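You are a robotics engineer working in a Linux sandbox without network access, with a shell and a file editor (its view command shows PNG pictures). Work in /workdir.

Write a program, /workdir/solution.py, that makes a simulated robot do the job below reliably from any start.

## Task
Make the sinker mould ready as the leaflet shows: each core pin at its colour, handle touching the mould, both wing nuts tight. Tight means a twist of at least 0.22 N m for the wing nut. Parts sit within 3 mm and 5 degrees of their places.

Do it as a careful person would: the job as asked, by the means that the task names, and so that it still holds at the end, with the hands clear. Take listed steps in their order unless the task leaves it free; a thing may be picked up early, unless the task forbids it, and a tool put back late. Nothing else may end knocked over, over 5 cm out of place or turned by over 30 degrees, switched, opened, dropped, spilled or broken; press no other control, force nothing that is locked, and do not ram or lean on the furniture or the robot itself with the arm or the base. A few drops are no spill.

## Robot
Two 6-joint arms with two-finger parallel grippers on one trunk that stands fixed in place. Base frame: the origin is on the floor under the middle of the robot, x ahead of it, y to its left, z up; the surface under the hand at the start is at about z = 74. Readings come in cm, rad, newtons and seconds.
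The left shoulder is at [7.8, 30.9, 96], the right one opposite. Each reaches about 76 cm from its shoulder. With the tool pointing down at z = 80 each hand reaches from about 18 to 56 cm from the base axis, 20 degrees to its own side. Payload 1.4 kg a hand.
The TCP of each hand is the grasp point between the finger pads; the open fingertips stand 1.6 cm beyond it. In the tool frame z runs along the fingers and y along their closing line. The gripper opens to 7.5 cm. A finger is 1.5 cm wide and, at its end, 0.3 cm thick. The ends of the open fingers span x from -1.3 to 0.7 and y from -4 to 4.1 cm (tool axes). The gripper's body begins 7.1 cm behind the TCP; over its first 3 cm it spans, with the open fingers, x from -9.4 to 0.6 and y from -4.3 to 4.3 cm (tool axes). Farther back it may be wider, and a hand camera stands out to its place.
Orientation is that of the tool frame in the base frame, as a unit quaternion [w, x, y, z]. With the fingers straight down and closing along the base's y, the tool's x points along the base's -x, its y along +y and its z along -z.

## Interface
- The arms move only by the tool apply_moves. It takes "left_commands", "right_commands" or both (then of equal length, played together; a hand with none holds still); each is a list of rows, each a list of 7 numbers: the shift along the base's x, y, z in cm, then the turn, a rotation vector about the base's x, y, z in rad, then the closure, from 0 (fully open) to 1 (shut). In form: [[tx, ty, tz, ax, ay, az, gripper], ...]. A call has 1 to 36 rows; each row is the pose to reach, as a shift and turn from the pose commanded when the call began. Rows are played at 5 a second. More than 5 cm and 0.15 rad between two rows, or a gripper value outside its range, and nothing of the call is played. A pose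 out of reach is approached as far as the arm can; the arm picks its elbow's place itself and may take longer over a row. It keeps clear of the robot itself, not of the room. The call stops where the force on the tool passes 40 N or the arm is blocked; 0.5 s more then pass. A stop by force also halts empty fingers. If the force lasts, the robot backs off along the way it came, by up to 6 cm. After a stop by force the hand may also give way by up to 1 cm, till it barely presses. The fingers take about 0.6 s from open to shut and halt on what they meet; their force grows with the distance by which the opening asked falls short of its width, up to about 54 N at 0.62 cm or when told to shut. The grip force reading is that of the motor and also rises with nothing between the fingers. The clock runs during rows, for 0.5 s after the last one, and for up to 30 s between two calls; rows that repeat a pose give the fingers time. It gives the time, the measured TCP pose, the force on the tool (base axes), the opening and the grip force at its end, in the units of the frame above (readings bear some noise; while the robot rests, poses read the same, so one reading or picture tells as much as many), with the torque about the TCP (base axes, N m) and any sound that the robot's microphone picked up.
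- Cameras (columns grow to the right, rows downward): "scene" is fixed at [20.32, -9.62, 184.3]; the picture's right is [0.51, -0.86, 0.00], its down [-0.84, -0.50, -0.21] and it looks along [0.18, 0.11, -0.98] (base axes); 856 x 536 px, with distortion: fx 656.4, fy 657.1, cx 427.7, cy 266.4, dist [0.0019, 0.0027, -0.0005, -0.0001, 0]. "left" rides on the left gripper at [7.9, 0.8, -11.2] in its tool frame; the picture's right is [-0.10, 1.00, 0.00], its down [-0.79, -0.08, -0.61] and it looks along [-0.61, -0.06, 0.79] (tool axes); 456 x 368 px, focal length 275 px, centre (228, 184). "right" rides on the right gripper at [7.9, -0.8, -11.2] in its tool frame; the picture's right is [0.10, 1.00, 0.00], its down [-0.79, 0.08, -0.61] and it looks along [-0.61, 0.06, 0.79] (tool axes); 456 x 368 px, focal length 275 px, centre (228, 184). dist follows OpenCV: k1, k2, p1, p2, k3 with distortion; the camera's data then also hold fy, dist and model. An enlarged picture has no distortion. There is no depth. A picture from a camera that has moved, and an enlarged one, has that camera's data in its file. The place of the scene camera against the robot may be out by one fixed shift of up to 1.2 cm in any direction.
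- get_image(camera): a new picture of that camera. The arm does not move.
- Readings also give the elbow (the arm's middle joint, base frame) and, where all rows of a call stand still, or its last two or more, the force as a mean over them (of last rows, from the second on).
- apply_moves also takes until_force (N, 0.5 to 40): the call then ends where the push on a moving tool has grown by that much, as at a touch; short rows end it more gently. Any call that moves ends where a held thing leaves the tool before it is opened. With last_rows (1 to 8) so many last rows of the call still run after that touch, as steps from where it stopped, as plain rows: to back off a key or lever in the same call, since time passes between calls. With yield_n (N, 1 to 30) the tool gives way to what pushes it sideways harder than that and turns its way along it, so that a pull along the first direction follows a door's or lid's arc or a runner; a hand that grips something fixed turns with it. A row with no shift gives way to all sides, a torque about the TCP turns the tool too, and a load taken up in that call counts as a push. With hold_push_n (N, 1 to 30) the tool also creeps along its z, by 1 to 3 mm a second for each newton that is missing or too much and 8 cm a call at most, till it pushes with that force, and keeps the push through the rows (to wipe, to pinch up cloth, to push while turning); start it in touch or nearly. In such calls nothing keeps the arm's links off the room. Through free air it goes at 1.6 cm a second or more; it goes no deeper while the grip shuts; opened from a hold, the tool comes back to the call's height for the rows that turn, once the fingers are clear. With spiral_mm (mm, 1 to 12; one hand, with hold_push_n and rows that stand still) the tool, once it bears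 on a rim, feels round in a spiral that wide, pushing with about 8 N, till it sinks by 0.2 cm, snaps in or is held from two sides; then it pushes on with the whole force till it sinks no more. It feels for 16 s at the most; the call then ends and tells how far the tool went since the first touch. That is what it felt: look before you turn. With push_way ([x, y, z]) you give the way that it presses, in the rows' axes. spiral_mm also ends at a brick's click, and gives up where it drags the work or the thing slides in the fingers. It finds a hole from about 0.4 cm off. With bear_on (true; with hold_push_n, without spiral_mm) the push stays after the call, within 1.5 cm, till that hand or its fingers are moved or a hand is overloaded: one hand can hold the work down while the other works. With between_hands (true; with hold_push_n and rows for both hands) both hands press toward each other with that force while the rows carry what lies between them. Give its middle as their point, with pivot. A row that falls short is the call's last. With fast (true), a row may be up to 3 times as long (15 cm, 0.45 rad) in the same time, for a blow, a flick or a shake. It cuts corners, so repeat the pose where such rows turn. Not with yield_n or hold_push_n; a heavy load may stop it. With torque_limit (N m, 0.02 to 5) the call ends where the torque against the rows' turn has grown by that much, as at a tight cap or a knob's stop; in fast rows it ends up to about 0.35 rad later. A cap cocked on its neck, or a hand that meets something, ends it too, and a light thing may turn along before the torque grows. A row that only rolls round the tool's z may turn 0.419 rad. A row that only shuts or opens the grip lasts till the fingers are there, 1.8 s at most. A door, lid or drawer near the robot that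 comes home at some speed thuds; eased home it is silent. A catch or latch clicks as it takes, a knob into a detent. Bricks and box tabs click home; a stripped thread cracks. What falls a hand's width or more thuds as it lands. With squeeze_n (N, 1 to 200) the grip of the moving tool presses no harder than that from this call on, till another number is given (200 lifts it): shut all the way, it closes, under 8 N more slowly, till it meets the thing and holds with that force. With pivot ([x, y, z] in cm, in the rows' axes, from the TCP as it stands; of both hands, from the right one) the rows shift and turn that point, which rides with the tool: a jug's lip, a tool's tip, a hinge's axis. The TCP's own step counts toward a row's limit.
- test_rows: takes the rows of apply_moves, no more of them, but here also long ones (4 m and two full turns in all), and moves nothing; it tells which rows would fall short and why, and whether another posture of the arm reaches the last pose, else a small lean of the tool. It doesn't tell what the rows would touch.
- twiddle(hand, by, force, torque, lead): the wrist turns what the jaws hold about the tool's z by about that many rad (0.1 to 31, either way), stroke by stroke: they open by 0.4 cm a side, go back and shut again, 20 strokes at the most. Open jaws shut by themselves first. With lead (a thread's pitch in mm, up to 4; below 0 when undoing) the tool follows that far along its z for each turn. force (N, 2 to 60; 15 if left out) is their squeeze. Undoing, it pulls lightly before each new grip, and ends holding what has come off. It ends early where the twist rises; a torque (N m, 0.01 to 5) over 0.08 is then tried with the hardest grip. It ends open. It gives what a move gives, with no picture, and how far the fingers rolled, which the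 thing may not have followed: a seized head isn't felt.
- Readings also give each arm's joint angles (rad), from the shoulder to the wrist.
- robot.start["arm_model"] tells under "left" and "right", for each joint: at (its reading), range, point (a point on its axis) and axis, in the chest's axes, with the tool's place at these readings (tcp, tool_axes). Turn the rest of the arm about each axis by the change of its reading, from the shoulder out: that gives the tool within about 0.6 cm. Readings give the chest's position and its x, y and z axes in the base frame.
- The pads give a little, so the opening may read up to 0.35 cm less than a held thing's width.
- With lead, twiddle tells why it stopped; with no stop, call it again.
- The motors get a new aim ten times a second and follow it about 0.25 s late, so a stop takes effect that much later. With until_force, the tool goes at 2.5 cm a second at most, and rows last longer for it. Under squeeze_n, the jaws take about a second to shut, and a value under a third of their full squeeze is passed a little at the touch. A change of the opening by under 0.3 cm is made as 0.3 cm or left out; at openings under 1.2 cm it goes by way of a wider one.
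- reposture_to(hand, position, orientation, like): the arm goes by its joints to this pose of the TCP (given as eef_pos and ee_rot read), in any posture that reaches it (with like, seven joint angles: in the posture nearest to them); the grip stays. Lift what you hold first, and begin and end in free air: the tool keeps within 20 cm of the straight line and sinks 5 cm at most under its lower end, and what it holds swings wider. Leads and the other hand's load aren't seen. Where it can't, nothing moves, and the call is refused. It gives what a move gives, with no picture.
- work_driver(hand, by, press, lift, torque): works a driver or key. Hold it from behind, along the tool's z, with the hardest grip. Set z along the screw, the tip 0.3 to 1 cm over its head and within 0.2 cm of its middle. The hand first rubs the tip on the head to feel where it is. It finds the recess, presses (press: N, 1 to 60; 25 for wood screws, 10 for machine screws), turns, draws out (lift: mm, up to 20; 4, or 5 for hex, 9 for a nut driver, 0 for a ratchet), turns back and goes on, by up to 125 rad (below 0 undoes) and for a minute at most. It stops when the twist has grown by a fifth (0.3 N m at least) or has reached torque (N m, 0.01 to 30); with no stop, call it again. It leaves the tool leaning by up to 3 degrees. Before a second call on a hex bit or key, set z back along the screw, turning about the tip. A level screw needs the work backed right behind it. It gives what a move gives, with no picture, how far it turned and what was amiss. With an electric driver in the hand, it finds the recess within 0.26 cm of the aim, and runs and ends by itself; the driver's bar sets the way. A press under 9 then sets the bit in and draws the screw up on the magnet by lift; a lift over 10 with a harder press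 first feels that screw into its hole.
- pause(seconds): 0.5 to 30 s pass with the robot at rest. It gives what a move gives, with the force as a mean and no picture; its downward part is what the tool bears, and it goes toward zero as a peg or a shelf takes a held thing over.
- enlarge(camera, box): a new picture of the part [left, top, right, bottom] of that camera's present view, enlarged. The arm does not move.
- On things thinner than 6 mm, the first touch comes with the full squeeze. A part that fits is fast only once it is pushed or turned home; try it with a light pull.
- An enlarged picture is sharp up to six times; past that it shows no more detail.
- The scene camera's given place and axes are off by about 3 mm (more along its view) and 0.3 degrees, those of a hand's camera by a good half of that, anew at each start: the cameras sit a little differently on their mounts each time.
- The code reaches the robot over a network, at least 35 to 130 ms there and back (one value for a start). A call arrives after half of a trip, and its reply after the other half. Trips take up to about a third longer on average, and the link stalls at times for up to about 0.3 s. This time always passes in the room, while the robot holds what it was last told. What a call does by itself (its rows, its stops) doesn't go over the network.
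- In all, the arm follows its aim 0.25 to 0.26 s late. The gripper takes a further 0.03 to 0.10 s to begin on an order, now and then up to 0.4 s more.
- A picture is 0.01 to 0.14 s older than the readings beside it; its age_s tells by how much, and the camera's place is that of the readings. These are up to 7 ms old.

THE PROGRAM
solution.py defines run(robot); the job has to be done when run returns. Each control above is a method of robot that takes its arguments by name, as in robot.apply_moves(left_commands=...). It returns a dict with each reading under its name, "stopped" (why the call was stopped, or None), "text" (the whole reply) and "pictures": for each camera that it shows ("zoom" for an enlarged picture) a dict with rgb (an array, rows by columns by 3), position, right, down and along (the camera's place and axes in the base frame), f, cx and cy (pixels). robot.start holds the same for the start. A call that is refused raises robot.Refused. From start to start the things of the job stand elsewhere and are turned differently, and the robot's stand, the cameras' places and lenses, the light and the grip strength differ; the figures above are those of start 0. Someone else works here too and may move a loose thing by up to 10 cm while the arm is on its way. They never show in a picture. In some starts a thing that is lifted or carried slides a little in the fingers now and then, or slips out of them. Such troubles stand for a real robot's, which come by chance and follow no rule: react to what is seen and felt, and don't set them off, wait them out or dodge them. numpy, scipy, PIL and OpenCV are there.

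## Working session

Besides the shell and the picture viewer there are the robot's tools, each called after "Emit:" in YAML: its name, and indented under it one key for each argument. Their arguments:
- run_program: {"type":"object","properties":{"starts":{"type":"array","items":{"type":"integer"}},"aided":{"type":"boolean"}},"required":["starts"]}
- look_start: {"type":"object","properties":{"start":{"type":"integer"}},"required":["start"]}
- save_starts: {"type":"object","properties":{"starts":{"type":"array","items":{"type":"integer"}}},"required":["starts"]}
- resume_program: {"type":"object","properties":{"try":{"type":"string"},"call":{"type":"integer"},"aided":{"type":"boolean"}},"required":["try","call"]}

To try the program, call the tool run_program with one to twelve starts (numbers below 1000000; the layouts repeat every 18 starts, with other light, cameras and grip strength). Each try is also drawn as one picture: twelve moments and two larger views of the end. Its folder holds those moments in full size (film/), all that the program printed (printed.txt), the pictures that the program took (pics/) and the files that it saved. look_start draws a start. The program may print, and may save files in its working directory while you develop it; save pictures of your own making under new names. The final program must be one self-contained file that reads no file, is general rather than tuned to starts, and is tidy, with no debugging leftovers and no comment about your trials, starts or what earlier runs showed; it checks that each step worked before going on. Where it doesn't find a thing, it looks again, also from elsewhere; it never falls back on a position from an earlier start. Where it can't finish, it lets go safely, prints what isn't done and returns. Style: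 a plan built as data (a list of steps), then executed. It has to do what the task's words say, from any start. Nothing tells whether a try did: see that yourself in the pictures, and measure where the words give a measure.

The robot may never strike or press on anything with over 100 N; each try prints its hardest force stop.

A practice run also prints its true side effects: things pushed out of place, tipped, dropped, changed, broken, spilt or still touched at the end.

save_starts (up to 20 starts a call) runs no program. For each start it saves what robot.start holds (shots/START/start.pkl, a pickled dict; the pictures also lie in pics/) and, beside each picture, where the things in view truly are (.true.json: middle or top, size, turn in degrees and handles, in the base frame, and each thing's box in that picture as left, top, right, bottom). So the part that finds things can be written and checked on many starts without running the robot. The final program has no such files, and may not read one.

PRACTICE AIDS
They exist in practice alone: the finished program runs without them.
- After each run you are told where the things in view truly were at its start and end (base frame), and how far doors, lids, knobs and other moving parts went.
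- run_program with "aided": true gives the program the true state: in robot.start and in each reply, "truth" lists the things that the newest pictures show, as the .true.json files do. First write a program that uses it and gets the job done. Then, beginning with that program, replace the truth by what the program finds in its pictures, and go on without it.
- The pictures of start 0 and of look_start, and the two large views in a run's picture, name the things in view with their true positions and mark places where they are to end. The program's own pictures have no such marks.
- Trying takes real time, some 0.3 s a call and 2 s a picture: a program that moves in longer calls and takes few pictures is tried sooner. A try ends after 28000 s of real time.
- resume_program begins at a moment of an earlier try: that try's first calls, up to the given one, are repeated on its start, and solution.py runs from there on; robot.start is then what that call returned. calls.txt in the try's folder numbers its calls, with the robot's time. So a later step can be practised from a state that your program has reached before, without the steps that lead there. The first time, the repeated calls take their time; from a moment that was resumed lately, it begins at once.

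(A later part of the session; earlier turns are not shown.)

Emit:
run_program:
  starts: [155,156,158,159,160,161,162,163,164,165,166,167]
  aided: true

```text
start 155: the program ran to its end; ended at 1351 s after 1029 calls; force stops 0; side effects: none; picture: runs/057_start155/film.png
truly, at the start (base frame, cm): sinker mould middle [50.6, -4.8, 77.1], turned -85.0 degrees; blue core pin middle [51.8, 26.6, 76.8], turned -86.0 degrees; red core pin middle [51.5, 30.2, 76.8], turned -86.0 degrees; yellow core pin middle [51.3, 33.8, 76.8], turned -86.0 degrees; red core pin middle [52.6, 15.8, 76.8], turned -86.0 degrees; blue core pin middle [52.1, 23.0, 76.8], turned -86.0 degrees; yellow core pin middle [52.3, 19.4, 76.8], turned -86.0 degrees; brass dowel middle [60.1, 29.4, 76.6], turned 94.0 degrees; brass dowel middle [38.6, 21.6, 75.4], turned -25.0 degrees; mould top middle [52.7, -35.7, 76.9], turned -71.0 degrees; thick washer middle [40.9, -29.1, 76.1], turned 109.0 degrees; thick washer middle [42.5, -33.8, 76.1], turned 109.0 degrees; wing nut middle [38.9, -42.8, 75.0], turned 29.0 degrees; wing nut middle [45.4, -48.0, 76.2], turned -47.0 degrees; clamp board middle [48.4, -37.1, 75.2], turned -71.0 degrees; pin board middle [53.2, 24.9, 75.5], turned -86.0 degrees
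truly, at the end (base frame, cm): sinker mould middle [44.0, -5.4, 77.1], turned -86.0 degrees; blue core pin middle [45.1, -9.9, 77.0], turned -86.0 degrees; red core pin middle [44.9, -6.9, 77.0], turned -86.0 degrees; yellow core pin middle [45.3, -12.9, 77.0], turned -86.0 degrees; red core pin middle [44.6, -0.9, 77.0], turned -87.0 degrees; blue core pin middle [44.4, 2.1, 77.0], turned -86.0 degrees; yellow core pin middle [44.8, -3.9, 77.0], turned -86.0 degrees; brass dowel middle [47.1, 4.6, 76.8], turned -75.0 degrees; mould top middle [46.2, -5.4, 77.7], turned -86.0 degrees; thick washer middle [41.4, -21.3, 74.2], turned -98.0 degrees; thick washer middle [44.8, 6.1, 78.6], turned 153.0 degrees; wing nut middle [38.9, -42.8, 75.0], turned 29.0 degrees; wing nut middle [45.4, -48.0, 76.2], turned -47.0 degrees; clamp board middle [48.4, -37.1, 75.2], turned -71.0 degrees; pin board middle [53.2, 24.9, 75.5], turned -86.0 degrees
calls 1029 real 2263 s cpu 606
[1029 2263s] Not done: right washer on its stud; left nut on its stud; right nut on its stud; left nut tight; right nut tight; mould in its place

start 156: the program ran to its end; ended at 1499 s after 1066 calls; force stops 0; side effects: none; picture: runs/057_start156/film.png
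truly, at the start (base frame, cm): sinker mould middle [55.6, -0.4, 77.1], turned -90.0 degrees; blue core pin middle [55.9, 33.2, 76.8], turned -86.0 degrees; red core pin middle [55.7, 36.8, 76.8], turned -86.0 degrees; yellow core pin middle [55.4, 40.4, 76.8], turned -86.0 degrees; red core pin middle [56.7, 22.4, 76.8], turned -86.0 degrees; blue core pin middle [56.2, 29.6, 76.8], turned -86.0 degrees; yellow core pin middle [56.4, 26.0, 76.8], turned -86.0 degrees; brass dowel middle [64.3, 36.0, 76.6], turned 94.0 degrees; brass dowel middle [65.5, -5.5, 75.4], turned 73.0 degrees; mould top middle [60.1, -34.1, 76.9], turned -86.0 degrees; thick washer middle [50.4, -24.8, 76.1], turned 94.0 degrees; thick washer middle [50.8, -29.8, 76.1], turned 94.0 degrees; wing nut middle [46.0, -36.3, 75.3], turned 19.0 degrees; wing nut middle [51.9, -39.6, 76.2], turned 70.0 degrees; clamp board middle [55.6, -34.4, 75.2], turned -86.0 degrees; pin board middle [57.3, 31.5, 75.5], turned -86.0 degrees
truly, at the end (base frame, cm): sinker mould middle [44.5, 0.2, 77.1], turned -91.0 degrees; blue core pin middle [45.5, 7.6, 77.0], turned -91.0 degrees; red core pin middle [45.4, 4.6, 77.0], turned -92.0 degrees; yellow core pin middle [45.1, -7.4, 77.0], turned -91.0 degrees; red core pin middle [45.3, -1.4, 77.0], turned 89.0 degrees; blue core pin middle [45.2, -4.4, 77.0], turned -91.0 degrees; yellow core pin middle [45.3, 1.7, 77.0], turned -92.0 degrees; brass dowel middle [48.0, -9.7, 76.8], turned 15.0 degrees; mould top middle [46.7, 0.1, 77.7], turned -91.0 degrees; thick washer middle [46.3, 11.5, 78.6], turned 134.0 degrees; thick washer middle [43.2, -15.3, 74.2], turned 49.0 degrees; wing nut middle [46.0, -36.3, 75.3], turned 19.0 degrees; wing nut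 middle [51.9, -39.6, 76.2], turned 70.0 degrees; clamp board middle [55.6, -34.4, 75.2], turned -86.0 degrees; pin board middle [57.3, 31.7, 75.5], turned -86.0 degrees
calls 1066 real 2805 s cpu 942
[1066 2805s] Not done: right washer on its stud; left nut on its stud; right nut on its stud; left nut tight; right nut tight; mould in its place

start 158: the program ran to its end; ended at 1313 s after 915 calls; force stops 0; side effects: none; picture: runs/057_start158/film.png
truly, at the start (base frame, cm): sinker mould middle [48.4, -4.5, 77.1], turned -85.0 degrees; blue core pin middle [46.8, 25.4, 76.8], turned -89.0 degrees; red core pin middle [46.7, 29.0, 76.8], turned -89.0 degrees; yellow core pin middle [46.7, 32.6, 76.8], turned -89.0 degrees; red core pin middle [47.0, 14.6, 76.8], turned -89.0 degrees; blue core pin middle [46.9, 21.8, 76.8], turned -89.0 degrees; yellow core pin middle [47.0, 18.2, 76.8], turned -89.0 degrees; brass dowel middle [55.3, 27.7, 76.6], turned 91.0 degrees; brass dowel middle [37.2, 3.1, 75.4], turned 25.0 degrees; mould top middle [55.9, -36.2, 76.9], turned -89.0 degrees; thick washer middle [46.7, -26.3, 76.1], turned 91.0 degrees; thick washer middle [46.8, -31.3, 76.1], turned 91.0 degrees; wing nut middle [45.3, -35.9, 76.2], turned 48.0 degrees; wing nut middle [49.8, -50.7, 75.0], turned -167.0 degrees; clamp board middle [51.4, -36.2, 75.2], turned -89.0 degrees; pin board middle [48.2, 23.6, 75.5], turned -89.0 degrees
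truly, at the end (base frame, cm): sinker mould middle [45.6, -4.6, 77.1], turned -84.0 degrees; blue core pin middle [46.8, -9.0, 77.0], turned -84.0 degrees; red core pin middle [46.0, -0.1, 77.0], turned -84.0 degrees; yellow core pin middle [47.1, -12.0, 77.0], turned -84.0 degrees; red core pin middle [46.5, -6.1, 77.0], turned 96.0 degrees; blue core pin middle [45.7, 2.9, 77.0], turned -84.0 degrees; yellow core pin middle [46.3, -3.1, 77.0], turned -84.0 degrees; brass dowel middle [48.3, 5.5, 76.8], turned 84.0 degrees; brass dowel middle [50.3, -14.0, 76.8], turned 84.0 degrees; mould top middle [47.8, -4.5, 77.7], turned -84.0 degrees; thick washer middle [45.9, 6.9, 78.6], turned 126.0 degrees; thick washer middle [47.8, -21.0, 74.2], turned -39.0 degrees; wing nut middle [45.3, -35.9, 76.2], turned 48.0 degrees; wing nut middle [49.8, -50.7, 75.0], turned -167.0 degrees; clamp board middle [51.4, -36.2, 75.2], turned -89.0 degrees; pin board middle [48.1, 23.6, 75.5], turned -89.0 degrees
calls 915 real 2722 s cpu 898
[915 2722s] Not done: right washer on its stud; left nut on its stud; right nut on its stud; left nut tight; right nut tight; mould in its place

start 159: the program ran to its end; ended at 2264 s after 1694 calls; force stops 1, the hardest at 40 N; side effects: none; picture: runs/057_start159/film.png
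truly, at the start (base frame, cm): sinker mould middle [55.1, 1.2, 77.1], turned -92.0 degrees; blue core pin middle [54.6, 34.9, 76.8], turned -113.0 degrees; red core pin middle [56.0, 38.2, 76.8], turned -113.0 degrees; yellow core pin middle [57.4, 41.5, 76.8], turned -113.0 degrees; red core pin middle [50.4, 24.9, 76.8], turned -113.0 degrees; blue core pin middle [53.2, 31.5, 76.8], turned -113.0 degrees; yellow core pin middle [51.8, 28.2, 76.8], turned -113.0 degrees; brass dowel middle [63.3, 33.6, 76.6], turned 67.0 degrees; brass dowel middle [41.1, 14.3, 75.4], turned -88.0 degrees; mould top middle [63.5, -28.5, 76.9], turned -89.0 degrees; thick washer middle [54.3, -18.7, 76.1], turned 91.0 degrees; thick washer middle [54.4, -23.7, 76.1], turned 91.0 degrees; wing nut middle [47.9, -26.3, 74.9], turned 81.0 degrees; wing nut middle [51.7, -47.7, 75.0], turned 60.0 degrees; pin board middle [55.1, 32.7, 75.5], turned -113.0 degrees; clamp board middle [59.0, -28.6, 75.2], turned -89.0 degrees
truly, at the end (base frame, cm): sinker mould middle [53.0, 1.0, 77.1], turned -91.0 degrees; blue core pin middle [53.9, -3.5, 77.0], turned -91.0 degrees; red core pin middle [53.9, -0.5, 77.0], turned -91.0 degrees; yellow core pin middle [53.8, -6.5, 77.0], turned -91.0 degrees; red core pin middle [54.0, 5.5, 77.0], turned -91.0 degrees; blue core pin middle [54.0, 8.5, 77.0], turned -90.0 degrees; yellow core pin middle [53.9, 2.5, 77.0], turned -91.0 degrees; brass dowel middle [56.7, -8.8, 76.8], turned 27.0 degrees; brass dowel middle [56.9, 10.7, 76.8], turned -59.0 degrees; mould top middle [55.2, 1.0, 77.7], turned -91.0 degrees; thick washer middle [54.6, 12.4, 78.6], turned 119.0 degrees; thick washer middle [54.4, -10.4, 78.6], turned 73.0 degrees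; wing nut middle [54.4, -10.4, 79.8], turned 30.0 degrees; wing nut middle [54.6, 12.4, 79.8], turned 25.0 degrees; pin board middle [55.1, 32.7, 75.5], turned -113.0 degrees; clamp board middle [58.9, -28.6, 75.2], turned -89.0 degrees
calls 1694 real 1625 s cpu 129
[1694 1624s] The mould is ready.

start 160: the program ran to its end; ended at 568 s after 347 calls; force stops 0; side effects: none; picture: runs/057_start160/film.png
truly, at the start (base frame, cm): sinker mould middle [44.6, 1.4, 77.1], turned -93.0 degrees; blue core pin middle [46.7, 33.2, 76.8], turned -97.0 degrees; red core pin middle [47.1, 36.8, 76.8], turned -97.0 degrees; yellow core pin middle [47.5, 40.4, 76.8], turned -97.0 degrees; red core pin middle [45.4, 22.5, 76.8], turned -97.0 degrees; blue core pin middle [46.2, 29.6, 76.8], turned -97.0 degrees; yellow core pin middle [45.8, 26.1, 76.8], turned -97.0 degrees; brass dowel middle [55.4, 34.4, 76.6], turned 83.0 degrees; brass dowel middle [57.0, -2.6, 75.4], turned 12.0 degrees; mould top middle [55.1, -34.9, 76.9], turned -109.0 degrees; thick washer middle [49.9, -22.5, 76.1], turned 71.0 degrees; thick washer middle [48.2, -27.2, 76.1], turned 71.0 degrees; wing nut middle [40.6, -29.1, 74.8], turned -104.0 degrees; wing nut middle [38.5, -37.2, 74.8], turned 87.0 degrees; pin board middle [47.7, 31.3, 75.5], turned -97.0 degrees; clamp board middle [50.9, -33.4, 75.2], turned -109.0 degrees
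truly, at the end (base frame, cm): sinker mould middle [44.6, 1.4, 77.1], turned -93.0 degrees; blue core pin middle [46.7, 33.2, 76.8], turned -97.0 degrees; red core pin middle [47.1, 36.8, 76.8], turned -97.0 degrees; yellow core pin middle [47.5, 40.4, 76.8], turned -97.0 degrees; red core pin middle [45.4, 22.5, 76.8], turned -97.0 degrees; blue core pin middle [46.2, 29.6, 76.8], turned -97.0 degrees; yellow core pin middle [45.8, 26.1, 76.8], turned -97.0 degrees; brass dowel middle [48.8, 11.0, 76.8], turned 122.0 degrees; brass dowel middle [54.8, -3.9, 74.5], turned -58.0 degrees; mould top middle [55.1, -34.9, 76.9], turned -109.0 degrees; thick washer middle [49.9, -22.5, 76.1], turned 71.0 degrees; thick washer middle [48.2, -27.2, 76.1], turned 71.0 degrees; wing nut middle [40.6, -29.1, 74.8], turned -104.0 degrees; wing nut middle [38.5, -37.2, 74.8], turned 87.0 degrees; pin board middle [47.7, 31.3, 75.5], turned -97.0 degrees; clamp board middle [50.9, -33.4, 75.2], turned -109.0 degrees
calls 347 real 615 s cpu 139
[347 615s] Not done: right dowel in its hole; mould within reach for the pins; blue pin in groove 1; red pin in groove 2; yellow pin in groove 3; red

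start 161: the program ran to its end; ended at 2083 s after 1496 calls; force stops 0; side effects: none; picture: runs/057_start161/film.png
truly, at the start (base frame, cm): sinker mould middle [45.5, 6.0, 77.1], turned -92.0 degrees; blue core pin middle [49.9, 39.7, 76.8], turned -83.0 degrees; red core pin middle [49.5, 43.3, 76.8], turned -83.0 degrees; yellow core pin middle [49.1, 46.9, 76.8], turned -83.0 degrees; red core pin middle [51.3, 29.0, 76.8], turned -83.0 degrees; blue core pin middle [50.4, 36.2, 76.8], turned -83.0 degrees; yellow core pin middle [50.8, 32.6, 76.8], turned -83.0 degrees; brass dowel middle [58.1, 43.0, 76.6], turned 97.0 degrees; brass dowel middle [67.7, 31.2, 75.4], turned -142.0 degrees; mould top middle [53.6, -27.3, 76.9], turned -95.0 degrees; thick washer middle [45.4, -16.6, 76.1], turned 85.0 degrees; thick washer middle [45.0, -21.6, 76.1], turned 85.0 degrees; wing nut middle [39.1, -26.8, 75.0], turned 50.0 degrees; wing nut middle [38.1, -39.8, 74.9], turned -66.0 degrees; clamp board middle [49.1, -27.0, 75.2], turned -95.0 degrees; pin board middle [51.5, 38.1, 75.5], turned -83.0 degrees
truly, at the end (base frame, cm): sinker mould middle [45.5, 6.0, 77.1], turned -92.0 degrees; blue core pin middle [46.5, 13.5, 77.0], turned -92.0 degrees; red core pin middle [46.2, 4.5, 77.0], turned -91.0 degrees; yellow core pin middle [46.3, 7.6, 77.0], turned -92.0 degrees; red core pin middle [46.4, 10.5, 77.0], turned -92.0 degrees; blue core pin middle [46.1, 1.5, 77.0], turned -92.0 degrees; yellow core pin middle [46.0, -1.4, 77.0], turned -92.0 degrees; brass dowel middle [49.4, 15.7, 76.8], turned 99.0 degrees; brass dowel middle [48.9, -3.8, 76.8], turned 167.0 degrees; mould top middle [47.5, 6.0, 77.7], turned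 -92.0 degrees; thick washer middle [47.2, 17.4, 78.6], turned 118.0 degrees; thick washer middle [46.6, -5.5, 78.6], turned 98.0 degrees; wing nut middle [47.3, 17.4, 79.8], turned 160.0 degrees; wing nut middle [46.6, -5.4, 79.8], turned -138.0 degrees; pin board middle [51.4, 38.1, 75.5], turned -83.0 degrees; clamp board middle [49.1, -27.0, 75.2], turned -94.0 degrees
calls 1496 real 1463 s cpu 112
[1496 1462s] The mould is ready.

start 162: the program ran to its end; ended at 1349 s after 1057 calls; force stops 0; side effects: none; picture: runs/057_start162/film.png
truly, at the start (base frame, cm): sinker mould middle [46.7, -4.0, 77.1], turned -92.0 degrees; blue core pin middle [48.0, 27.7, 76.8], turned -90.0 degrees; red core pin middle [48.0, 31.3, 76.8], turned -90.0 degrees; yellow core pin middle [48.0, 34.9, 76.8], turned -90.0 degrees; red core pin middle [47.9, 16.9, 76.8], turned -90.0 degrees; blue core pin middle [48.0, 24.1, 76.8], turned -90.0 degrees; yellow core pin middle [47.9, 20.5, 76.8], turned -90.0 degrees; brass dowel middle [56.5, 29.9, 76.6], turned 90.0 degrees; brass dowel middle [41.0, 37.7, 76.6], turned 139.0 degrees; mould top middle [52.0, -36.5, 76.9], turned -98.0 degrees; thick washer middle [44.4, -25.3, 76.1], turned 82.0 degrees; thick washer middle [43.7, -30.3, 76.1], turned 82.0 degrees; wing nut middle [37.1, -37.2, 74.8], turned 77.0 degrees; wing nut middle [43.2, -47.1, 76.2], turned 52.0 degrees; clamp board middle [47.5, -35.9, 75.2], turned -98.0 degrees; pin board middle [49.3, 25.9, 75.5], turned -90.0 degrees
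truly, at the end (base frame, cm): sinker mould middle [43.0, -3.7, 77.1], turned -95.0 degrees; blue core pin middle [43.5, -8.2, 77.0], turned -95.0 degrees; red core pin middle [43.8, -5.2, 77.0], turned -95.0 degrees; yellow core pin middle [43.3, -11.2, 77.0], turned -95.0 degrees; red core pin middle [44.3, 0.7, 77.0], turned -95.0 degrees; blue core pin middle [44.6, 3.7, 77.0], turned 85.0 degrees; yellow core pin middle [44.0, -2.2, 77.0], turned -95.0 degrees; brass dowel middle [45.9, -13.8, 76.8], turned 135.0 degrees; brass dowel middle [47.5, 5.8, 76.8], turned 135.0 degrees; mould top middle [45.2, -3.8, 77.7], turned -95.0 degrees; thick washer middle [45.5, 7.5, 78.6], turned 116.0 degrees; thick washer middle [44.9, -18.3, 74.8], turned 169.0 degrees; wing nut middle [37.1, -37.2, 74.8], turned 77.0 degrees; wing nut middle [43.2, -47.1, 76.2], turned 53.0 degrees; clamp board middle [47.5, -35.9, 75.2], turned -98.0 degrees; pin board middle [49.3, 25.9, 75.5], turned -90.0 degrees
calls 1057 real 2476 s cpu 710
[1057 2475s] Not done: right washer on its stud; left nut on its stud; right nut on its stud; left nut tight; right nut tight; mould in its place

start 163: the program ran to its end; ended at 3408 s after 2547 calls; force stops 0; side effects: none; picture: runs/057_start163/film.png
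truly, at the start (base frame, cm): sinker mould middle [48.6, 6.0, 77.1], turned -89.0 degrees; blue core pin middle [50.8, 36.5, 76.8], turned -84.0 degrees; red core pin middle [50.4, 40.1, 76.8], turned -84.0 degrees; yellow core pin middle [50.1, 43.7, 76.8], turned -84.0 degrees; red core pin middle [51.9, 25.8, 76.8], turned -84.0 degrees; blue core pin middle [51.2, 32.9, 76.8], turned -84.0 degrees; yellow core pin middle [51.5, 29.4, 76.8], turned -84.0 degrees; brass dowel middle [59.0, 39.6, 76.6], turned 96.0 degrees; brass dowel middle [45.7, 52.2, 75.4], turned 143.0 degrees; mould top middle [58.4, -25.6, 76.9], turned -95.0 degrees; thick washer middle [50.3, -14.9, 76.1], turned 85.0 degrees; thick washer middle [49.8, -19.8, 76.1], turned 85.0 degrees; wing nut middle [36.2, -24.3, 75.0], turned -13.0 degrees; wing nut middle [46.3, -40.6, 74.8], turned -8.0 degrees; pin board middle [52.3, 34.9, 75.5], turned -84.0 degrees; clamp board middle [53.9, -25.2, 75.2], turned -95.0 degrees
truly, at the end (base frame, cm): sinker mould middle [49.1, 5.7, 77.1], turned -85.0 degrees; blue core pin middle [49.4, 13.3, 77.0], turned -85.0 degrees; red core pin middle [50.2, 4.3, 77.0], turned -86.0 degrees; yellow core pin middle [49.9, 7.3, 77.0], turned -85.0 degrees; red core pin middle [49.7, 10.3, 77.0], turned -85.0 degrees; blue core pin middle [50.4, 1.3, 77.0], turned -86.0 degrees; yellow core pin middle [50.6, -1.6, 77.0], turned -86.0 degrees; brass dowel middle [53.6, -3.7, 76.8], turned -142.0 degrees; brass dowel middle [52.1, 15.8, 76.8], turned 151.0 degrees; mould top middle [51.3, 5.9, 77.7], turned -85.0 degrees; thick washer middle [49.7, 17.2, 78.6], turned 109.0 degrees; thick washer middle [51.5, -5.5, 78.6], turned 80.0 degrees; wing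 nut middle [49.7, 17.2, 79.8], turned 21.0 degrees; wing nut middle [51.5, -5.5, 79.8], turned 154.0 degrees; pin board middle [52.2, 34.9, 75.5], turned -84.0 degrees; clamp board middle [53.9, -25.2, 75.2], turned -95.0 degrees
calls 2547 real 2707 s cpu 356
[2547 2706s] The mould is ready.

start 164: the program ran to its end; ended at 2190 s after 1625 calls; force stops 0; side effects: none; picture: runs/057_start164/film.png
truly, at the start (base frame, cm): sinker mould middle [49.4, -6.0, 77.1], turned -94.0 degrees; blue core pin middle [50.8, 29.3, 76.8], turned -89.0 degrees; red core pin middle [50.7, 32.9, 76.8], turned -89.0 degrees; yellow core pin middle [50.7, 36.5, 76.8], turned -89.0 degrees; red core pin middle [51.0, 18.5, 76.8], turned -89.0 degrees; blue core pin middle [50.9, 25.7, 76.8], turned -89.0 degrees; yellow core pin middle [51.0, 22.1, 76.8], turned -89.0 degrees; brass dowel middle [59.3, 31.6, 76.6], turned 91.0 degrees; brass dowel middle [37.8, 8.3, 75.4], turned -82.0 degrees; mould top middle [53.6, -36.1, 76.9], turned -79.0 degrees; thick washer middle [42.8, -28.0, 76.1], turned 101.0 degrees; thick washer middle [43.8, -32.9, 76.1], turned 101.0 degrees; wing nut middle [45.1, -39.8, 76.2], turned -79.0 degrees; wing nut middle [41.7, -49.1, 75.3], turned 164.0 degrees; clamp board middle [49.2, -37.0, 75.2], turned -79.0 degrees; pin board middle [52.1, 27.5, 75.5], turned -89.0 degrees
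truly, at the end (base frame, cm): sinker mould middle [49.0, -6.2, 77.1], turned -90.0 degrees; blue core pin middle [49.9, -10.7, 77.0], turned -89.0 degrees; red core pin middle [49.9, -7.7, 77.0], turned -89.0 degrees; yellow core pin middle [49.9, -13.7, 77.0], turned -89.0 degrees; red core pin middle [49.8, -1.7, 77.0], turned -89.0 degrees; blue core pin middle [49.8, 1.3, 77.0], turned -89.0 degrees; yellow core pin middle [49.8, -4.7, 77.0], turned -89.0 degrees; brass dowel middle [52.8, -15.9, 76.8], turned 54.0 degrees; brass dowel middle [52.6, 3.7, 76.8], turned -11.0 degrees; mould top middle [51.1, -6.2, 77.7], turned -89.0 degrees; thick washer middle [50.6, -17.5, 78.6], turned 137.0 degrees; thick washer middle [50.4, 5.2, 78.6], turned 166.0 degrees; wing nut middle [50.4, 5.3, 79.8], turned 10.0 degrees; wing nut middle [50.6, -17.5, 79.8], turned -137.0 degrees; clamp board middle [49.2, -37.0, 75.2], turned -79.0 degrees; pin board middle [52.1, 27.5, 75.5], turned -89.0 degrees
calls 1625 real 1611 s cpu 147
[1625 1611s] The mould is ready.

start 165: the program ran to its end; ended at 572 s after 340 calls; force stops 0; side effects: none; picture: runs/057_start165/film.png
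truly, at the start (base frame, cm): sinker mould middle [44.0, -5.6, 77.1], turned -92.0 degrees; blue core pin middle [47.9, 30.2, 76.8], turned -95.0 degrees; red core pin middle [48.3, 33.8, 76.8], turned -95.0 degrees; yellow core pin middle [48.6, 37.4, 76.8], turned -95.0 degrees; red core pin middle [46.9, 19.5, 76.8], turned -95.0 degrees; blue core pin middle [47.6, 26.6, 76.8], turned -95.0 degrees; yellow core pin middle [47.3, 23.0, 76.8], turned -95.0 degrees; brass dowel middle [56.6, 31.6, 76.6], turned 85.0 degrees; brass dowel middle [60.7, 5.6, 75.4], turned 153.0 degrees; mould top middle [58.2, -38.5, 76.9], turned -99.0 degrees; thick washer middle [50.9, -27.2, 76.1], turned 81.0 degrees; thick washer middle [50.1, -32.1, 76.1], turned 81.0 degrees; wing nut middle [36.3, -36.3, 75.0], turned -153.0 degrees; wing nut middle [45.7, -51.4, 75.3], turned 81.0 degrees; pin board middle [49.1, 28.3, 75.5], turned -95.0 degrees; clamp board middle [53.7, -37.8, 75.2], turned -99.0 degrees
truly, at the end (base frame, cm): sinker mould middle [44.0, -5.6, 77.1], turned -92.0 degrees; blue core pin middle [47.9, 30.2, 76.8], turned -95.0 degrees; red core pin middle [48.3, 33.8, 76.8], turned -95.0 degrees; yellow core pin middle [48.6, 37.4, 76.8], turned -95.0 degrees; red core pin middle [46.9, 19.5, 76.8], turned -95.0 degrees; blue core pin middle [47.6, 26.6, 76.8], turned -95.0 degrees; yellow core pin middle [47.3, 23.0, 76.8], turned -95.0 degrees; brass dowel middle [48.1, 4.0, 76.8], turned 79.0 degrees; brass dowel middle [52.9, -10.6, 74.5], turned 88.0 degrees; mould top middle [58.2, -38.5, 76.9], turned -99.0 degrees; thick washer middle [50.9, -27.2, 76.1], turned 81.0 degrees; thick washer middle [50.1, -32.1, 76.1], turned 81.0 degrees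; wing nut middle [36.3, -36.3, 75.0], turned -153.0 degrees; wing nut middle [45.7, -51.4, 75.3], turned 81.0 degrees; clamp board middle [53.7, -37.8, 75.2], turned -99.0 degrees; pin board middle [49.1, 28.3, 75.5], turned -95.0 degrees
calls 340 real 588 s cpu 126
[340 588s] Not done: right dowel in its hole; mould within reach for the pins; blue pin in groove 1; red pin in groove 2; yellow pin in groove 3; red

start 166: the program ran to its end; ended at 1802 s after 1326 calls; force stops 0; side effects: none; picture: runs/057_start166/film.png
truly, at the start (base frame, cm): sinker mould middle [44.4, -5.5, 77.1], turned -99.0 degrees; blue core pin middle [46.9, 25.6, 76.8], turned -87.0 degrees; red core pin middle [46.7, 29.2, 76.8], turned -87.0 degrees; yellow core pin middle [46.5, 32.8, 76.8], turned -87.0 degrees; red core pin middle [47.5, 14.8, 76.8], turned -87.0 degrees; blue core pin middle [47.1, 22.0, 76.8], turned -87.0 degrees; yellow core pin middle [47.3, 18.4, 76.8], turned -87.0 degrees; brass dowel middle [55.3, 28.3, 76.6], turned 93.0 degrees; brass dowel middle [40.8, 12.1, 76.6], turned -24.0 degrees; mould top middle [57.9, -39.8, 76.9], turned -93.0 degrees; thick washer middle [49.5, -29.2, 76.1], turned 87.0 degrees; thick washer middle [49.2, -34.2, 76.1], turned 87.0 degrees; wing nut middle [39.5, -38.7, 75.0], turned 76.0 degrees; wing nut middle [50.1, -49.3, 76.2], turned 41.0 degrees; pin board middle [48.3, 23.9, 75.5], turned -87.0 degrees; clamp board middle [53.4, -39.5, 75.2], turned -93.0 degrees
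truly, at the end (base frame, cm): sinker mould middle [44.4, -5.5, 77.1], turned -99.0 degrees; blue core pin middle [44.5, -10.0, 77.0], turned -99.0 degrees; red core pin middle [45.1, -7.0, 77.0], turned -99.0 degrees; yellow core pin middle [44.1, -13.0, 77.0], turned -99.0 degrees; red core pin middle [45.8, -1.1, 77.0], turned -99.0 degrees; blue core pin middle [46.4, 1.9, 77.0], turned -99.0 degrees; yellow core pin middle [45.5, -4.1, 77.0], turned -99.0 degrees; brass dowel middle [49.6, 3.7, 76.8], turned 3.0 degrees; mould top middle [46.6, -5.8, 77.7], turned -99.0 degrees; thick washer middle [47.7, 1.1, 78.6], turned 109.0 degrees; thick washer middle [47.5, 5.6, 78.6], turned 126.0 degrees; wing nut middle [39.5, -38.7, 75.0], turned 76.0 degrees; wing nut middle [50.1, -49.3, 76.2], turned 41.0 degrees; clamp board middle [53.4, -39.5, 75.2], turned -93.0 degrees; pin board middle [48.3, 23.9, 75.5], turned -87.0 degrees
calls 1326 real 3104 s cpu 1162
[1326 3103s] Not done: right washer on its stud; left nut on its stud; right nut on its stud; left nut tight; right nut tight; mould in its place

start 167: the program ran to its end; ended at 2084 s after 1571 calls; force stops 0; side effects: none; picture: runs/057_start167/film.png
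truly, at the start (base frame, cm): sinker mould middle [46.5, -5.7, 77.1], turned -93.0 degrees; blue core pin middle [45.8, 29.0, 76.8], turned -88.0 degrees; red core pin middle [45.7, 32.6, 76.8], turned -88.0 degrees; yellow core pin middle [45.6, 36.2, 76.8], turned -88.0 degrees; red core pin middle [46.2, 18.2, 76.8], turned -88.0 degrees; blue core pin middle [45.9, 25.4, 76.8], turned -88.0 degrees; yellow core pin middle [46.1, 21.8, 76.8], turned -88.0 degrees; brass dowel middle [54.2, 31.5, 76.6], turned 92.0 degrees; brass dowel middle [38.2, 35.5, 76.6], turned -79.0 degrees; mould top middle [54.7, -35.9, 76.9], turned -90.0 degrees; thick washer middle [45.8, -25.9, 76.1], turned 90.0 degrees; thick washer middle [45.8, -30.9, 76.1], turned 90.0 degrees; wing nut middle [39.8, -38.6, 75.0], turned 47.0 degrees; wing nut middle [37.4, -47.9, 75.0], turned -33.0 degrees; pin board middle [47.2, 27.2, 75.5], turned -88.0 degrees; clamp board middle [50.2, -35.9, 75.2], turned -90.0 degrees
truly, at the end (base frame, cm): sinker mould middle [44.7, -5.9, 77.1], turned -92.0 degrees; blue core pin middle [45.7, 1.6, 77.0], turned -92.0 degrees; red core pin middle [45.5, -7.4, 77.0], turned -91.0 degrees; yellow core pin middle [45.3, -13.4, 77.0], turned -92.0 degrees; red core pin middle [45.6, -1.4, 77.0], turned -92.0 degrees; blue core pin middle [45.4, -10.4, 77.0], turned -92.0 degrees; yellow core pin middle [45.5, -4.4, 77.0], turned 89.0 degrees; brass dowel middle [48.7, 3.8, 76.8], turned 99.0 degrees; brass dowel middle [48.1, -15.8, 76.8], turned -107.0 degrees; mould top middle [46.8, -5.9, 77.7], turned -92.0 degrees; thick washer middle [45.8, -17.4, 78.6], turned 117.0 degrees; thick washer middle [46.5, 5.4, 78.6], turned 134.0 degrees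; wing nut middle [45.9, -17.4, 79.8], turned 178.0 degrees; wing nut middle [46.5, 5.4, 79.8], turned 11.0 degrees; clamp board middle [50.2, -35.9, 75.2], turned -90.0 degrees; pin board middle [47.2, 27.2, 75.5], turned -88.0 degrees
calls 1571 real 1607 s cpu 142
[1571 1606s] The mould is ready.
```

```bash
cd /workdir/dev; ./S 057 | grep -v UNSETT | cut -c1-220; wc -l p*.py
```

```text
== 057_start155 1029 calls 2263s
  (rec3) 111:mw (SURP2,drag2,check2) 161:ld 
  178 INJECT {'dowel': 1, 'pin': 2, 'washer': 1}
   270:rd 
  297 DROPPED dowel 0.17 [57.41 23.58 86.49] [-26.65  13.04   9.49]
   297:dd 
  297 right dowel in its hole: the held thing left the tool
   (rec1) 307:rd 362:mw 362:1 405:2 455:3 
  481 DROPPED yellow pin 0.66 [44.66  4.99 87.01] [-9.28 -1.38 10.01]
   481:dd 
  481 yellow pin in groove 3: the held thing left the tool
   (rec1) 491:3 (set_d1) 577:4 
   652:5 715:6 770:tw 770:to (regri1) 874:cb 874:lw 928:rw 
  948 apply_moves heard: thud
  950 DROPPED washer 0.37 [ 44.04 -23.44  86.93] [19.04 -4.47  9.93]
   950:dd 
  950 right washer on its stud: the held thing left the tool
   (rec1) 960:rw (rec1) 
  972 right washer on its stud: the washer is not where it was
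   (check1) 986:rw 
  989 right washer on its stud: neither arm can bring the washer to its place
   993:rw 
  994 right washer on its stud: neither arm can bring the washer to its place
   (check1) 1008:rw 
  1011 right washer on its stud: neither arm can bring the washer to its place
   1015:rw 
  1016 right washer on its stud: neither arm can bring the washer to its place
   1020:rw 
  1023 right washer on its stud: neither arm can bring the washer to its place
  1029 Not done: right washer on its stud; left nut on its stud; right nut on its stud; left nut tight; right nut tight; mould in its place
== 057_start156 1066 calls 2805s
  (rec3) 119:mw (SURP3,drag3,check3) 189:ld 
  211 INJECT {'dowel': 0, 'pin': 3, 'washer': 1, 'nut': 1}
  215 DROPPED dowel 0.47 [55.92 23.72 86.48] [-24.03   9.28   9.48]
   215:dd 
  215 left dowel in its hole: the held thing left the tool
   (rec1) 225:ld 
   (touch1) 306:rd 
   356:mw 356:1 407:2 453:3 513:4 
  535 DROPPED red pin 0.1 [51.96 19.87 86.87] [-20.03   5.52   9.87]
   535:dd 
  535 red pin in groove 4: the held thing left the tool
   (rec2) 555:4 
   639:5 
   706:6 765:tw 765:to 
   (regri1) 871:cb 871:lw 929:rw 
  956 DROPPED washer 0.86 [ 45.36 -13.97  86.17] [13.94 -0.01  9.17]
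   956:dd 
  956 right washer on its stud: the held thing left the tool
   (rec6) 1008:rw 
  1011 right washer on its stud: neither arm can bring the washer to its place
   (check1) 1025:rw 
  1028 right washer on its stud: neither arm can bring the washer to its place
   1032:rw 
  1033 right washer on its stud: neither arm can bring the washer to its place
   (check1) 1047:rw 
  1050 right washer on its stud: neither arm can bring the washer to its place
   1054:rw 
  1055 right washer on its stud: neither arm can bring the washer to its place
   1059:rw 
  1060 right washer on its stud: neither arm can bring the washer to its place
  1066 Not done: right washer on its stud; left nut on its stud; right nut on its stud; left nut tight; right nut tight; mould in its place
== 057_start158 915 calls 2722s
  (rec3) 111:mw (SURP2,drag2,check2) 151:ld 
  175 INJECT {'dowel': 1, 'pin': 1, 'washer': 1, 'nut': 0}
   196:rd 
  220 DROPPED dowel -0.2 [37.38  2.82 80.03] [-8.44 -9.86  3.03]
   220:dd 
  220 right dowel in its hole: the held thing left the tool
   (rec1) 230:rd 274:mw 274:1 326:2 
  347 DROPPED red pin 0.43 [43.74  7.91 87.26] [-12.85  -3.06  10.26]
   347:dd 
  347 red pin in groove 2: the held thing left the tool
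   (rec1) 357:2 416:3 464:4 (set_d1) 552:5 594:6 
   672:tw 672:to 
   (regri1) 778:cb 778:lw 829:rw 
  851 apply_moves heard: thud
  853 DROPPED washer 0.65 [ 48.01 -21.52  86.97] [16.85 -1.45  9.97]
   853:dd 
  853 right washer on its stud: the held thing left the tool
   (rec1) 863:rw 
  866 right washer on its stud: neither arm can bring the washer to its place
   (check1) 876:rw 
  879 right washer on its stud: neither arm can bring the washer to its place
   883:rw 
  884 right washer on its stud: neither arm can bring the washer to its place
   (check1) 894:rw 
  897 right washer on its stud: neither arm can bring the washer to its place
   901:rw 
  902 right washer on its stud: neither arm can bring the washer to its place
   906:rw 
  909 right washer on its stud: neither arm can bring the washer to its place
  915 Not done: right washer on its stud; left nut on its stud; right nut on its stud; left nut tight; right nut tight; mould in its place
== 057_start159 1694 calls 1624s
  (rec3) 111:mw (SURP2,drag2,check2) 153:ld 
  169 INJECT {'dowel': 1, 'pin': 0, 'washer': 1, 'nut': 1}
   210:rd 
  235 DROPPED dowel -0.11 [62.41 32.68 81.31] [-32.    11.01   4.31]
   235:dd 
  235 right dowel in its hole: the held thing left the tool
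   (rec1) 245:rd 
   311:mw (SURP2,drag2,check2) 356:1 
  381 apply_moves heard: thud
  383 DROPPED blue pin 0.59 [45.88 19.9  86.58] [-18.62  -0.61   9.58]
   383:dd 
  383 blue pin in groove 1: the held thing left the tool
   (rec1) 393:1 
   446:2 485:3 541:4 599:5 656:6 
   722:tw 722:to (regri1) 847:cb 847:lw 898:rw 
  917 apply_moves heard: thud
  919 DROPPED washer 0.24 [ 51.07 -21.03  86.53] [22.2   5.39  9.53]
   919:dd 
  919 right washer on its stud: the held thing left the tool
   (rec1) 929:rw 976:ln 
   1043:rn 
   (set_d1) 
  1104 apply_moves heard: thud
  1106 DROPPED nut 0.4 [ 37.62 -14.59  87.12] [15.97 -8.21 10.12]
   1106:dd 
  1106 right nut on its stud: the held thing left the tool
   (rec1) 1116:rn 1184:lnT (take_14,tq2) 1383:rnT (take_14,tq2) 1581:mi (SURP1,drag1,check1) 
  1615 apply_moves stopped in row 4 (right hand): the force on the tool passed its limit at 40 N (the readings ar
   (SURP1,drag1,check1) 
  1631 apply_moves stopped in row 4 (right hand): the arm was blocked (hand on something outside); the commanded 
   (SURP2,drag2,check2) 
  1694 The mould is ready.
== 057_start160 347 calls 615s
  (rec3) 119:mw 119:ld 
  138 INJECT {'dowel': 1, 'pin': 1, 'washer': 1, 'nut': 0}
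   (touch1) 212:rd 
  235 apply_moves heard: thud
  237 DROPPED dowel 0.04 [55.42 -1.91 86.47] [3.85 9.55 9.47]
   237:dd 
  237 right dowel in its hole: the held thing left the tool
   (rec1) 247:rd (rec1) 
  256 right dowel in its hole: the dowel is not where it was
   (check1) 270:rd (rec1) 
  279 right dowel in its hole: the dowel is not where it was
   283:rd (rec1) 
  292 right dowel in its hole: the dowel is not where it was
   (check1) 306:rd (rec1) 
  315 right dowel in its hole: the dowel is not where it was
   319:rd (rec1) 
  328 right dowel in its hole: the dowel is not where it was
   332:rd (rec1) 
  341 right dowel in its hole: the dowel is not where it was
  347 Not done: right dowel in its hole; mould within reach for the pins; blue pin in groove 1; red pin in groove 2; yellow pin in groove 3; red p
== 057_start161 1496 calls 1462s
  (rec3) 111:mw 111:ld 
  130 INJECT {'dowel': 0, 'washer': 1, 'nut': 0}
  134 DROPPED dowel 0.19 [55.72 37.55 86.54] [-31.85   7.73   9.54]
   134:dd 
  134 left dowel in its hole: the held thing left the tool
   (rec1) 144:ld 187:rd 241:mw 241:1 293:2 
   361:3 408:4 463:5 
   533:6 587:tw 587:to 
   (regri1) 718:cb 718:lw 
   774:rw 
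  803 DROPPED washer -0.18 [ 44.31 -21.87  80.65] [27.72 -1.83  3.65]
   803:dd 
  803 right washer on its stud: the held thing left the tool
   (rec1) 813:rw 853:ln 
  880 apply_moves heard: thud
  882 DROPPED nut 0.47 [41.97 -6.82 87.08] [12.77 -4.69 10.08]
   882:dd 
  882 left nut on its stud: the held thing left the tool
   (rec1) 892:ln 950:rn (set_d1) 1037:lnT (take_14,tq2) 1241:rnT (take_14,tq2) 1440:mi 
  1496 The mould is ready.
== 057_start162 1057 calls 2475s
  (rec3) 111:mw (SURP2,drag2,check2) 156:ld 
  173 INJECT {'dowel': 1, 'pin': 0, 'washer': 1, 'nut': 0}
   (touch1) 248:rd 
  274 DROPPED dowel 0.36 [53.62 12.3  86.89] [-18.86   6.08   9.89]
   274:dd 
  274 right dowel in its hole: the held thing left the tool
   (rec1) 284:rd 
   (touch4) 453:mw 453:1 
  475 DROPPED blue pin -0.12 [46.36 22.46 81.48] [-27.88  -2.43   4.48]
   475:dd 
  475 blue pin in groove 1: the held thing left the tool
   (rec1) 485:1 530:2 571:3 620:4 689:5 735:6 781:tw 781:to 847:cb 847:lw 897:rw 
  918 DROPPED washer 0.92 [ 42.98 -17.88  86.89] [12.61 -0.64  9.89]
   918:dd 
  918 right washer on its stud: the held thing left the tool
   (rec1) 928:rw (rec1) 
  940 right washer on its stud: the washer is not where it was
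   (check1) 954:rw 
  1008 right washer on its stud: the fingers cannot get to the washer
   1012:rw (rec1) 
  1024 right washer on its stud: the washer is not where it was
   (check1) 1038:rw 
  1041 right washer on its stud: neither arm can bring the washer to its place
   1045:rw 
  1046 right washer on its stud: neither arm can bring the washer to its place
   1050:rw 
  1051 right washer on its stud: neither arm can bring the washer to its place
  1057 Not done: right washer on its stud; left nut on its stud; right nut on its stud; left nut tight; right nut tight; mould in its place
== 057_start163 2547 calls 2706s
  (rec3) 119:mw (SURP2,drag2,check2) 163:ld 
  186 INJECT {'dowel': 1, 'pin': 4}
   320:rd 
  339 apply_moves heard: thud
  341 DROPPED dowel 0.61 [51.74 13.94 86.77] [-6.91  6.53  9.77]
   341:dd 
  341 right dowel in its hole: the held thing left the tool
   (rec1) 351:rd 
  395 right dowel in its hole: the fingers cannot get to the dowel
   (check1) 407:rd (set_d1,oor1) 
  439 right dowel in its hole: the left arm fell short of its pose
   443:rd (oor1) 
  447 right dowel in its hole: the right arm fell short of its pose
   (check1) 461:rd 
   (touch1) 
   (touch1) 
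== 057_start164 1625 calls 1611s
  (rec3) 111:mw (SURP2,drag2,check2) 153:ld 
  174 INJECT {'dowel': 0, 'pin': 2, 'washer': 0, 'nut': 0}
  176 apply_moves heard: thud
  178 DROPPED dowel 0.38 [42.18  7.01 87.08] [-11.82  -5.79  10.08]
   178:dd 
  178 left dowel in its hole: the held thing left the tool
   (rec1) 188:ld 
   261:rd 317:mw 317:1 374:2 
   425:3 
  448 apply_moves heard: thud
  450 DROPPED yellow pin 0.32 [46.02 24.02 86.9 ] [-28.9   -3.05   9.9 ]
   450:dd 
  450 yellow pin in groove 3: the held thing left the tool
   (rec2) 478:3 
   531:4 
   579:5 
   648:6 (set_d1) 734:tw 734:to 
   818:cb 818:lw 
  846 DROPPED washer 0.88 [46.94  1.9  87.57] [-6.87 -0.66 10.57]
   846:dd 
  846 left washer on its stud: the held thing left the tool
   (rec1) 856:lw (set_d1) 944:rw 
   997:ln 
  1018 apply_moves heard: thud
  1020 DROPPED nut 0.28 [ 46.93 -26.28  87.06] [21.17  1.25 10.06]
   1020:dd 
  1020 left nut on its stud: the held thing left the tool
   (rec1) 1030:ln 1078:rn 1137:lnT (take_14,tq2) 1339:rnT (take_14,tq2) 1544:mi (SURP2,drag2,check2) 
  1625 The mould is ready.
== 057_start165 340 calls 588s
  (rec3) 119:mw 119:ld 
  140 INJECT {'dowel': 1, 'washer': 0}
   177:rd 
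  206 DROPPED dowel 0.75 [49.73 -9.99 85.87] [3.94 3.86 8.87]
   206:dd 
  206 right dowel in its hole: the held thing left the tool
   (rec2) 228:rd (rec1) 
  237 right dowel in its hole: the dowel is not where it was
   (check1) 251:rd (rec1) 
  264 right dowel in its hole: the dowel is not where it was
   268:rd (rec1) 
  277 right dowel in its hole: the dowel is not where it was
   (check1) 291:rd (rec1) 
  304 right dowel in its hole: the dowel is not where it was
   308:rd (rec1) 
  317 right dowel in its hole: the dowel is not where it was
   321:rd (rec1) 
  334 right dowel in its hole: the dowel is not where it was
  340 Not done: right dowel in its hole; mould within reach for the pins; blue pin in groove 1; red pin in groove 2; yellow pin in groove 3; red p
== 057_start166 1326 calls 3103s
  (rec3) 119:mw 119:ld 
  137 INJECT {'dowel': 0, 'pin': 4, 'washer': 0, 'nut': 1}
  140 DROPPED dowel -0.03 [53.4  29.19 81.22] [-34.89   3.11   4.22]
   140:dd 
  140 left dowel in its hole: the held thing left the tool
   (rec1) 150:ld 195:rd 
   (set_d1) 
   286:mw 286:1 342:2 395:3 453:4 519:5 
  540 DROPPED blue pin 0.58 [41.18  6.05 87.11] [-10.31  -5.82  10.11]
   540:dd 
  540 blue pin in groove 5: the held thing left the tool
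   (rec1) 550:5 (rec1) 
  567 blue pin in groove 5: the blue pin is not where it was
   (check1) 579:5 (set_d1) 
   677:6 742:tw 742:to 
   (regri1) 
   (regri6) 
   (regri3) 1185:cb 1185:lw 
  1212 DROPPED washer 0.87 [46.68  1.74 87.1 ] [-6.77  0.24 10.1 ]
   1212:dd 
  1212 left washer on its stud: the held thing left the tool
   (rec1) 1222:lw 1273:rw 
  1274 right washer on its stud: neither arm can bring the washer to its place
   1278:rw 
  1279 right washer on its stud: neither arm can bring the washer to its place
   (check1) 1289:rw 
  1292 right washer on its stud: neither arm can bring the washer to its place
   1296:rw 
  1297 right washer on its stud: neither arm can bring the washer to its place
   (check1) 1307:rw 
  1310 right washer on its stud: neither arm can bring the washer to its place
   1314:rw 
  1315 right washer on its stud: neither arm can bring the washer to its place
   1319:rw 
  1320 right washer on its stud: neither arm can bring the washer to its place
  1326 Not done: right washer on its stud; left nut on its stud; right nut on its stud; left nut tight; right nut tight; mould in its place
== 057_start167 1571 calls 1606s
  (rec3) 111:mw (SURP2,drag2,check2) 150:ld 
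  173 INJECT {'dowel': 1, 'pin': 2, 'nut': 1}
   211:rd 
  237 DROPPED dowel 0.58 [42.26  6.06 87.15] [-11.29  -4.43  10.15]
   237:dd 
  237 right dowel in its hole: the held thing left the tool
   (rec1) 247:rd 
   305:mw 305:1 364:2 407:3 
  426 DROPPED yellow pin -0.24 [42.81 21.6  81.42] [-26.66  -5.93   4.42]
   426:dd 
  426 yellow pin in groove 3: the held thing left the tool
   (rec1) 436:3 (regri1) 519:4 573:5 625:6 
   695:tw 695:to (regri1) 807:cb 807:lw 856:rw 904:ln 950:rn 
  974 apply_moves heard: thud
  976 DROPPED nut 0.36 [ 41.09 -30.88  86.87] [25.67 -0.72  9.87]
   976:dd 
  976 right nut on its stud: the held thing left the tool
   (rec1) 986:rn (set_d2) 1108:lnT (take_14,tq2) 1306:rnT (take_14,tq2) 1508:mi (SURP1,drag1,check1) 
  1571 The mould is ready.
    17 p00_head.py
    88 p10_geom.py
    57 p20_arm.py
   260 p30_vision.py
   153 p40_shapes.py
   311 p50_cell.py
   222 p60_find.py
   272 p70_parts.py
   418 p80_work.py
   297 p90_hands.py
   110 p92_nuts.py
    91 p93_slide.py
   306 p95_job.py
    12 pc.py
     9 pl.py
    47 pm.py
  2670 total
```

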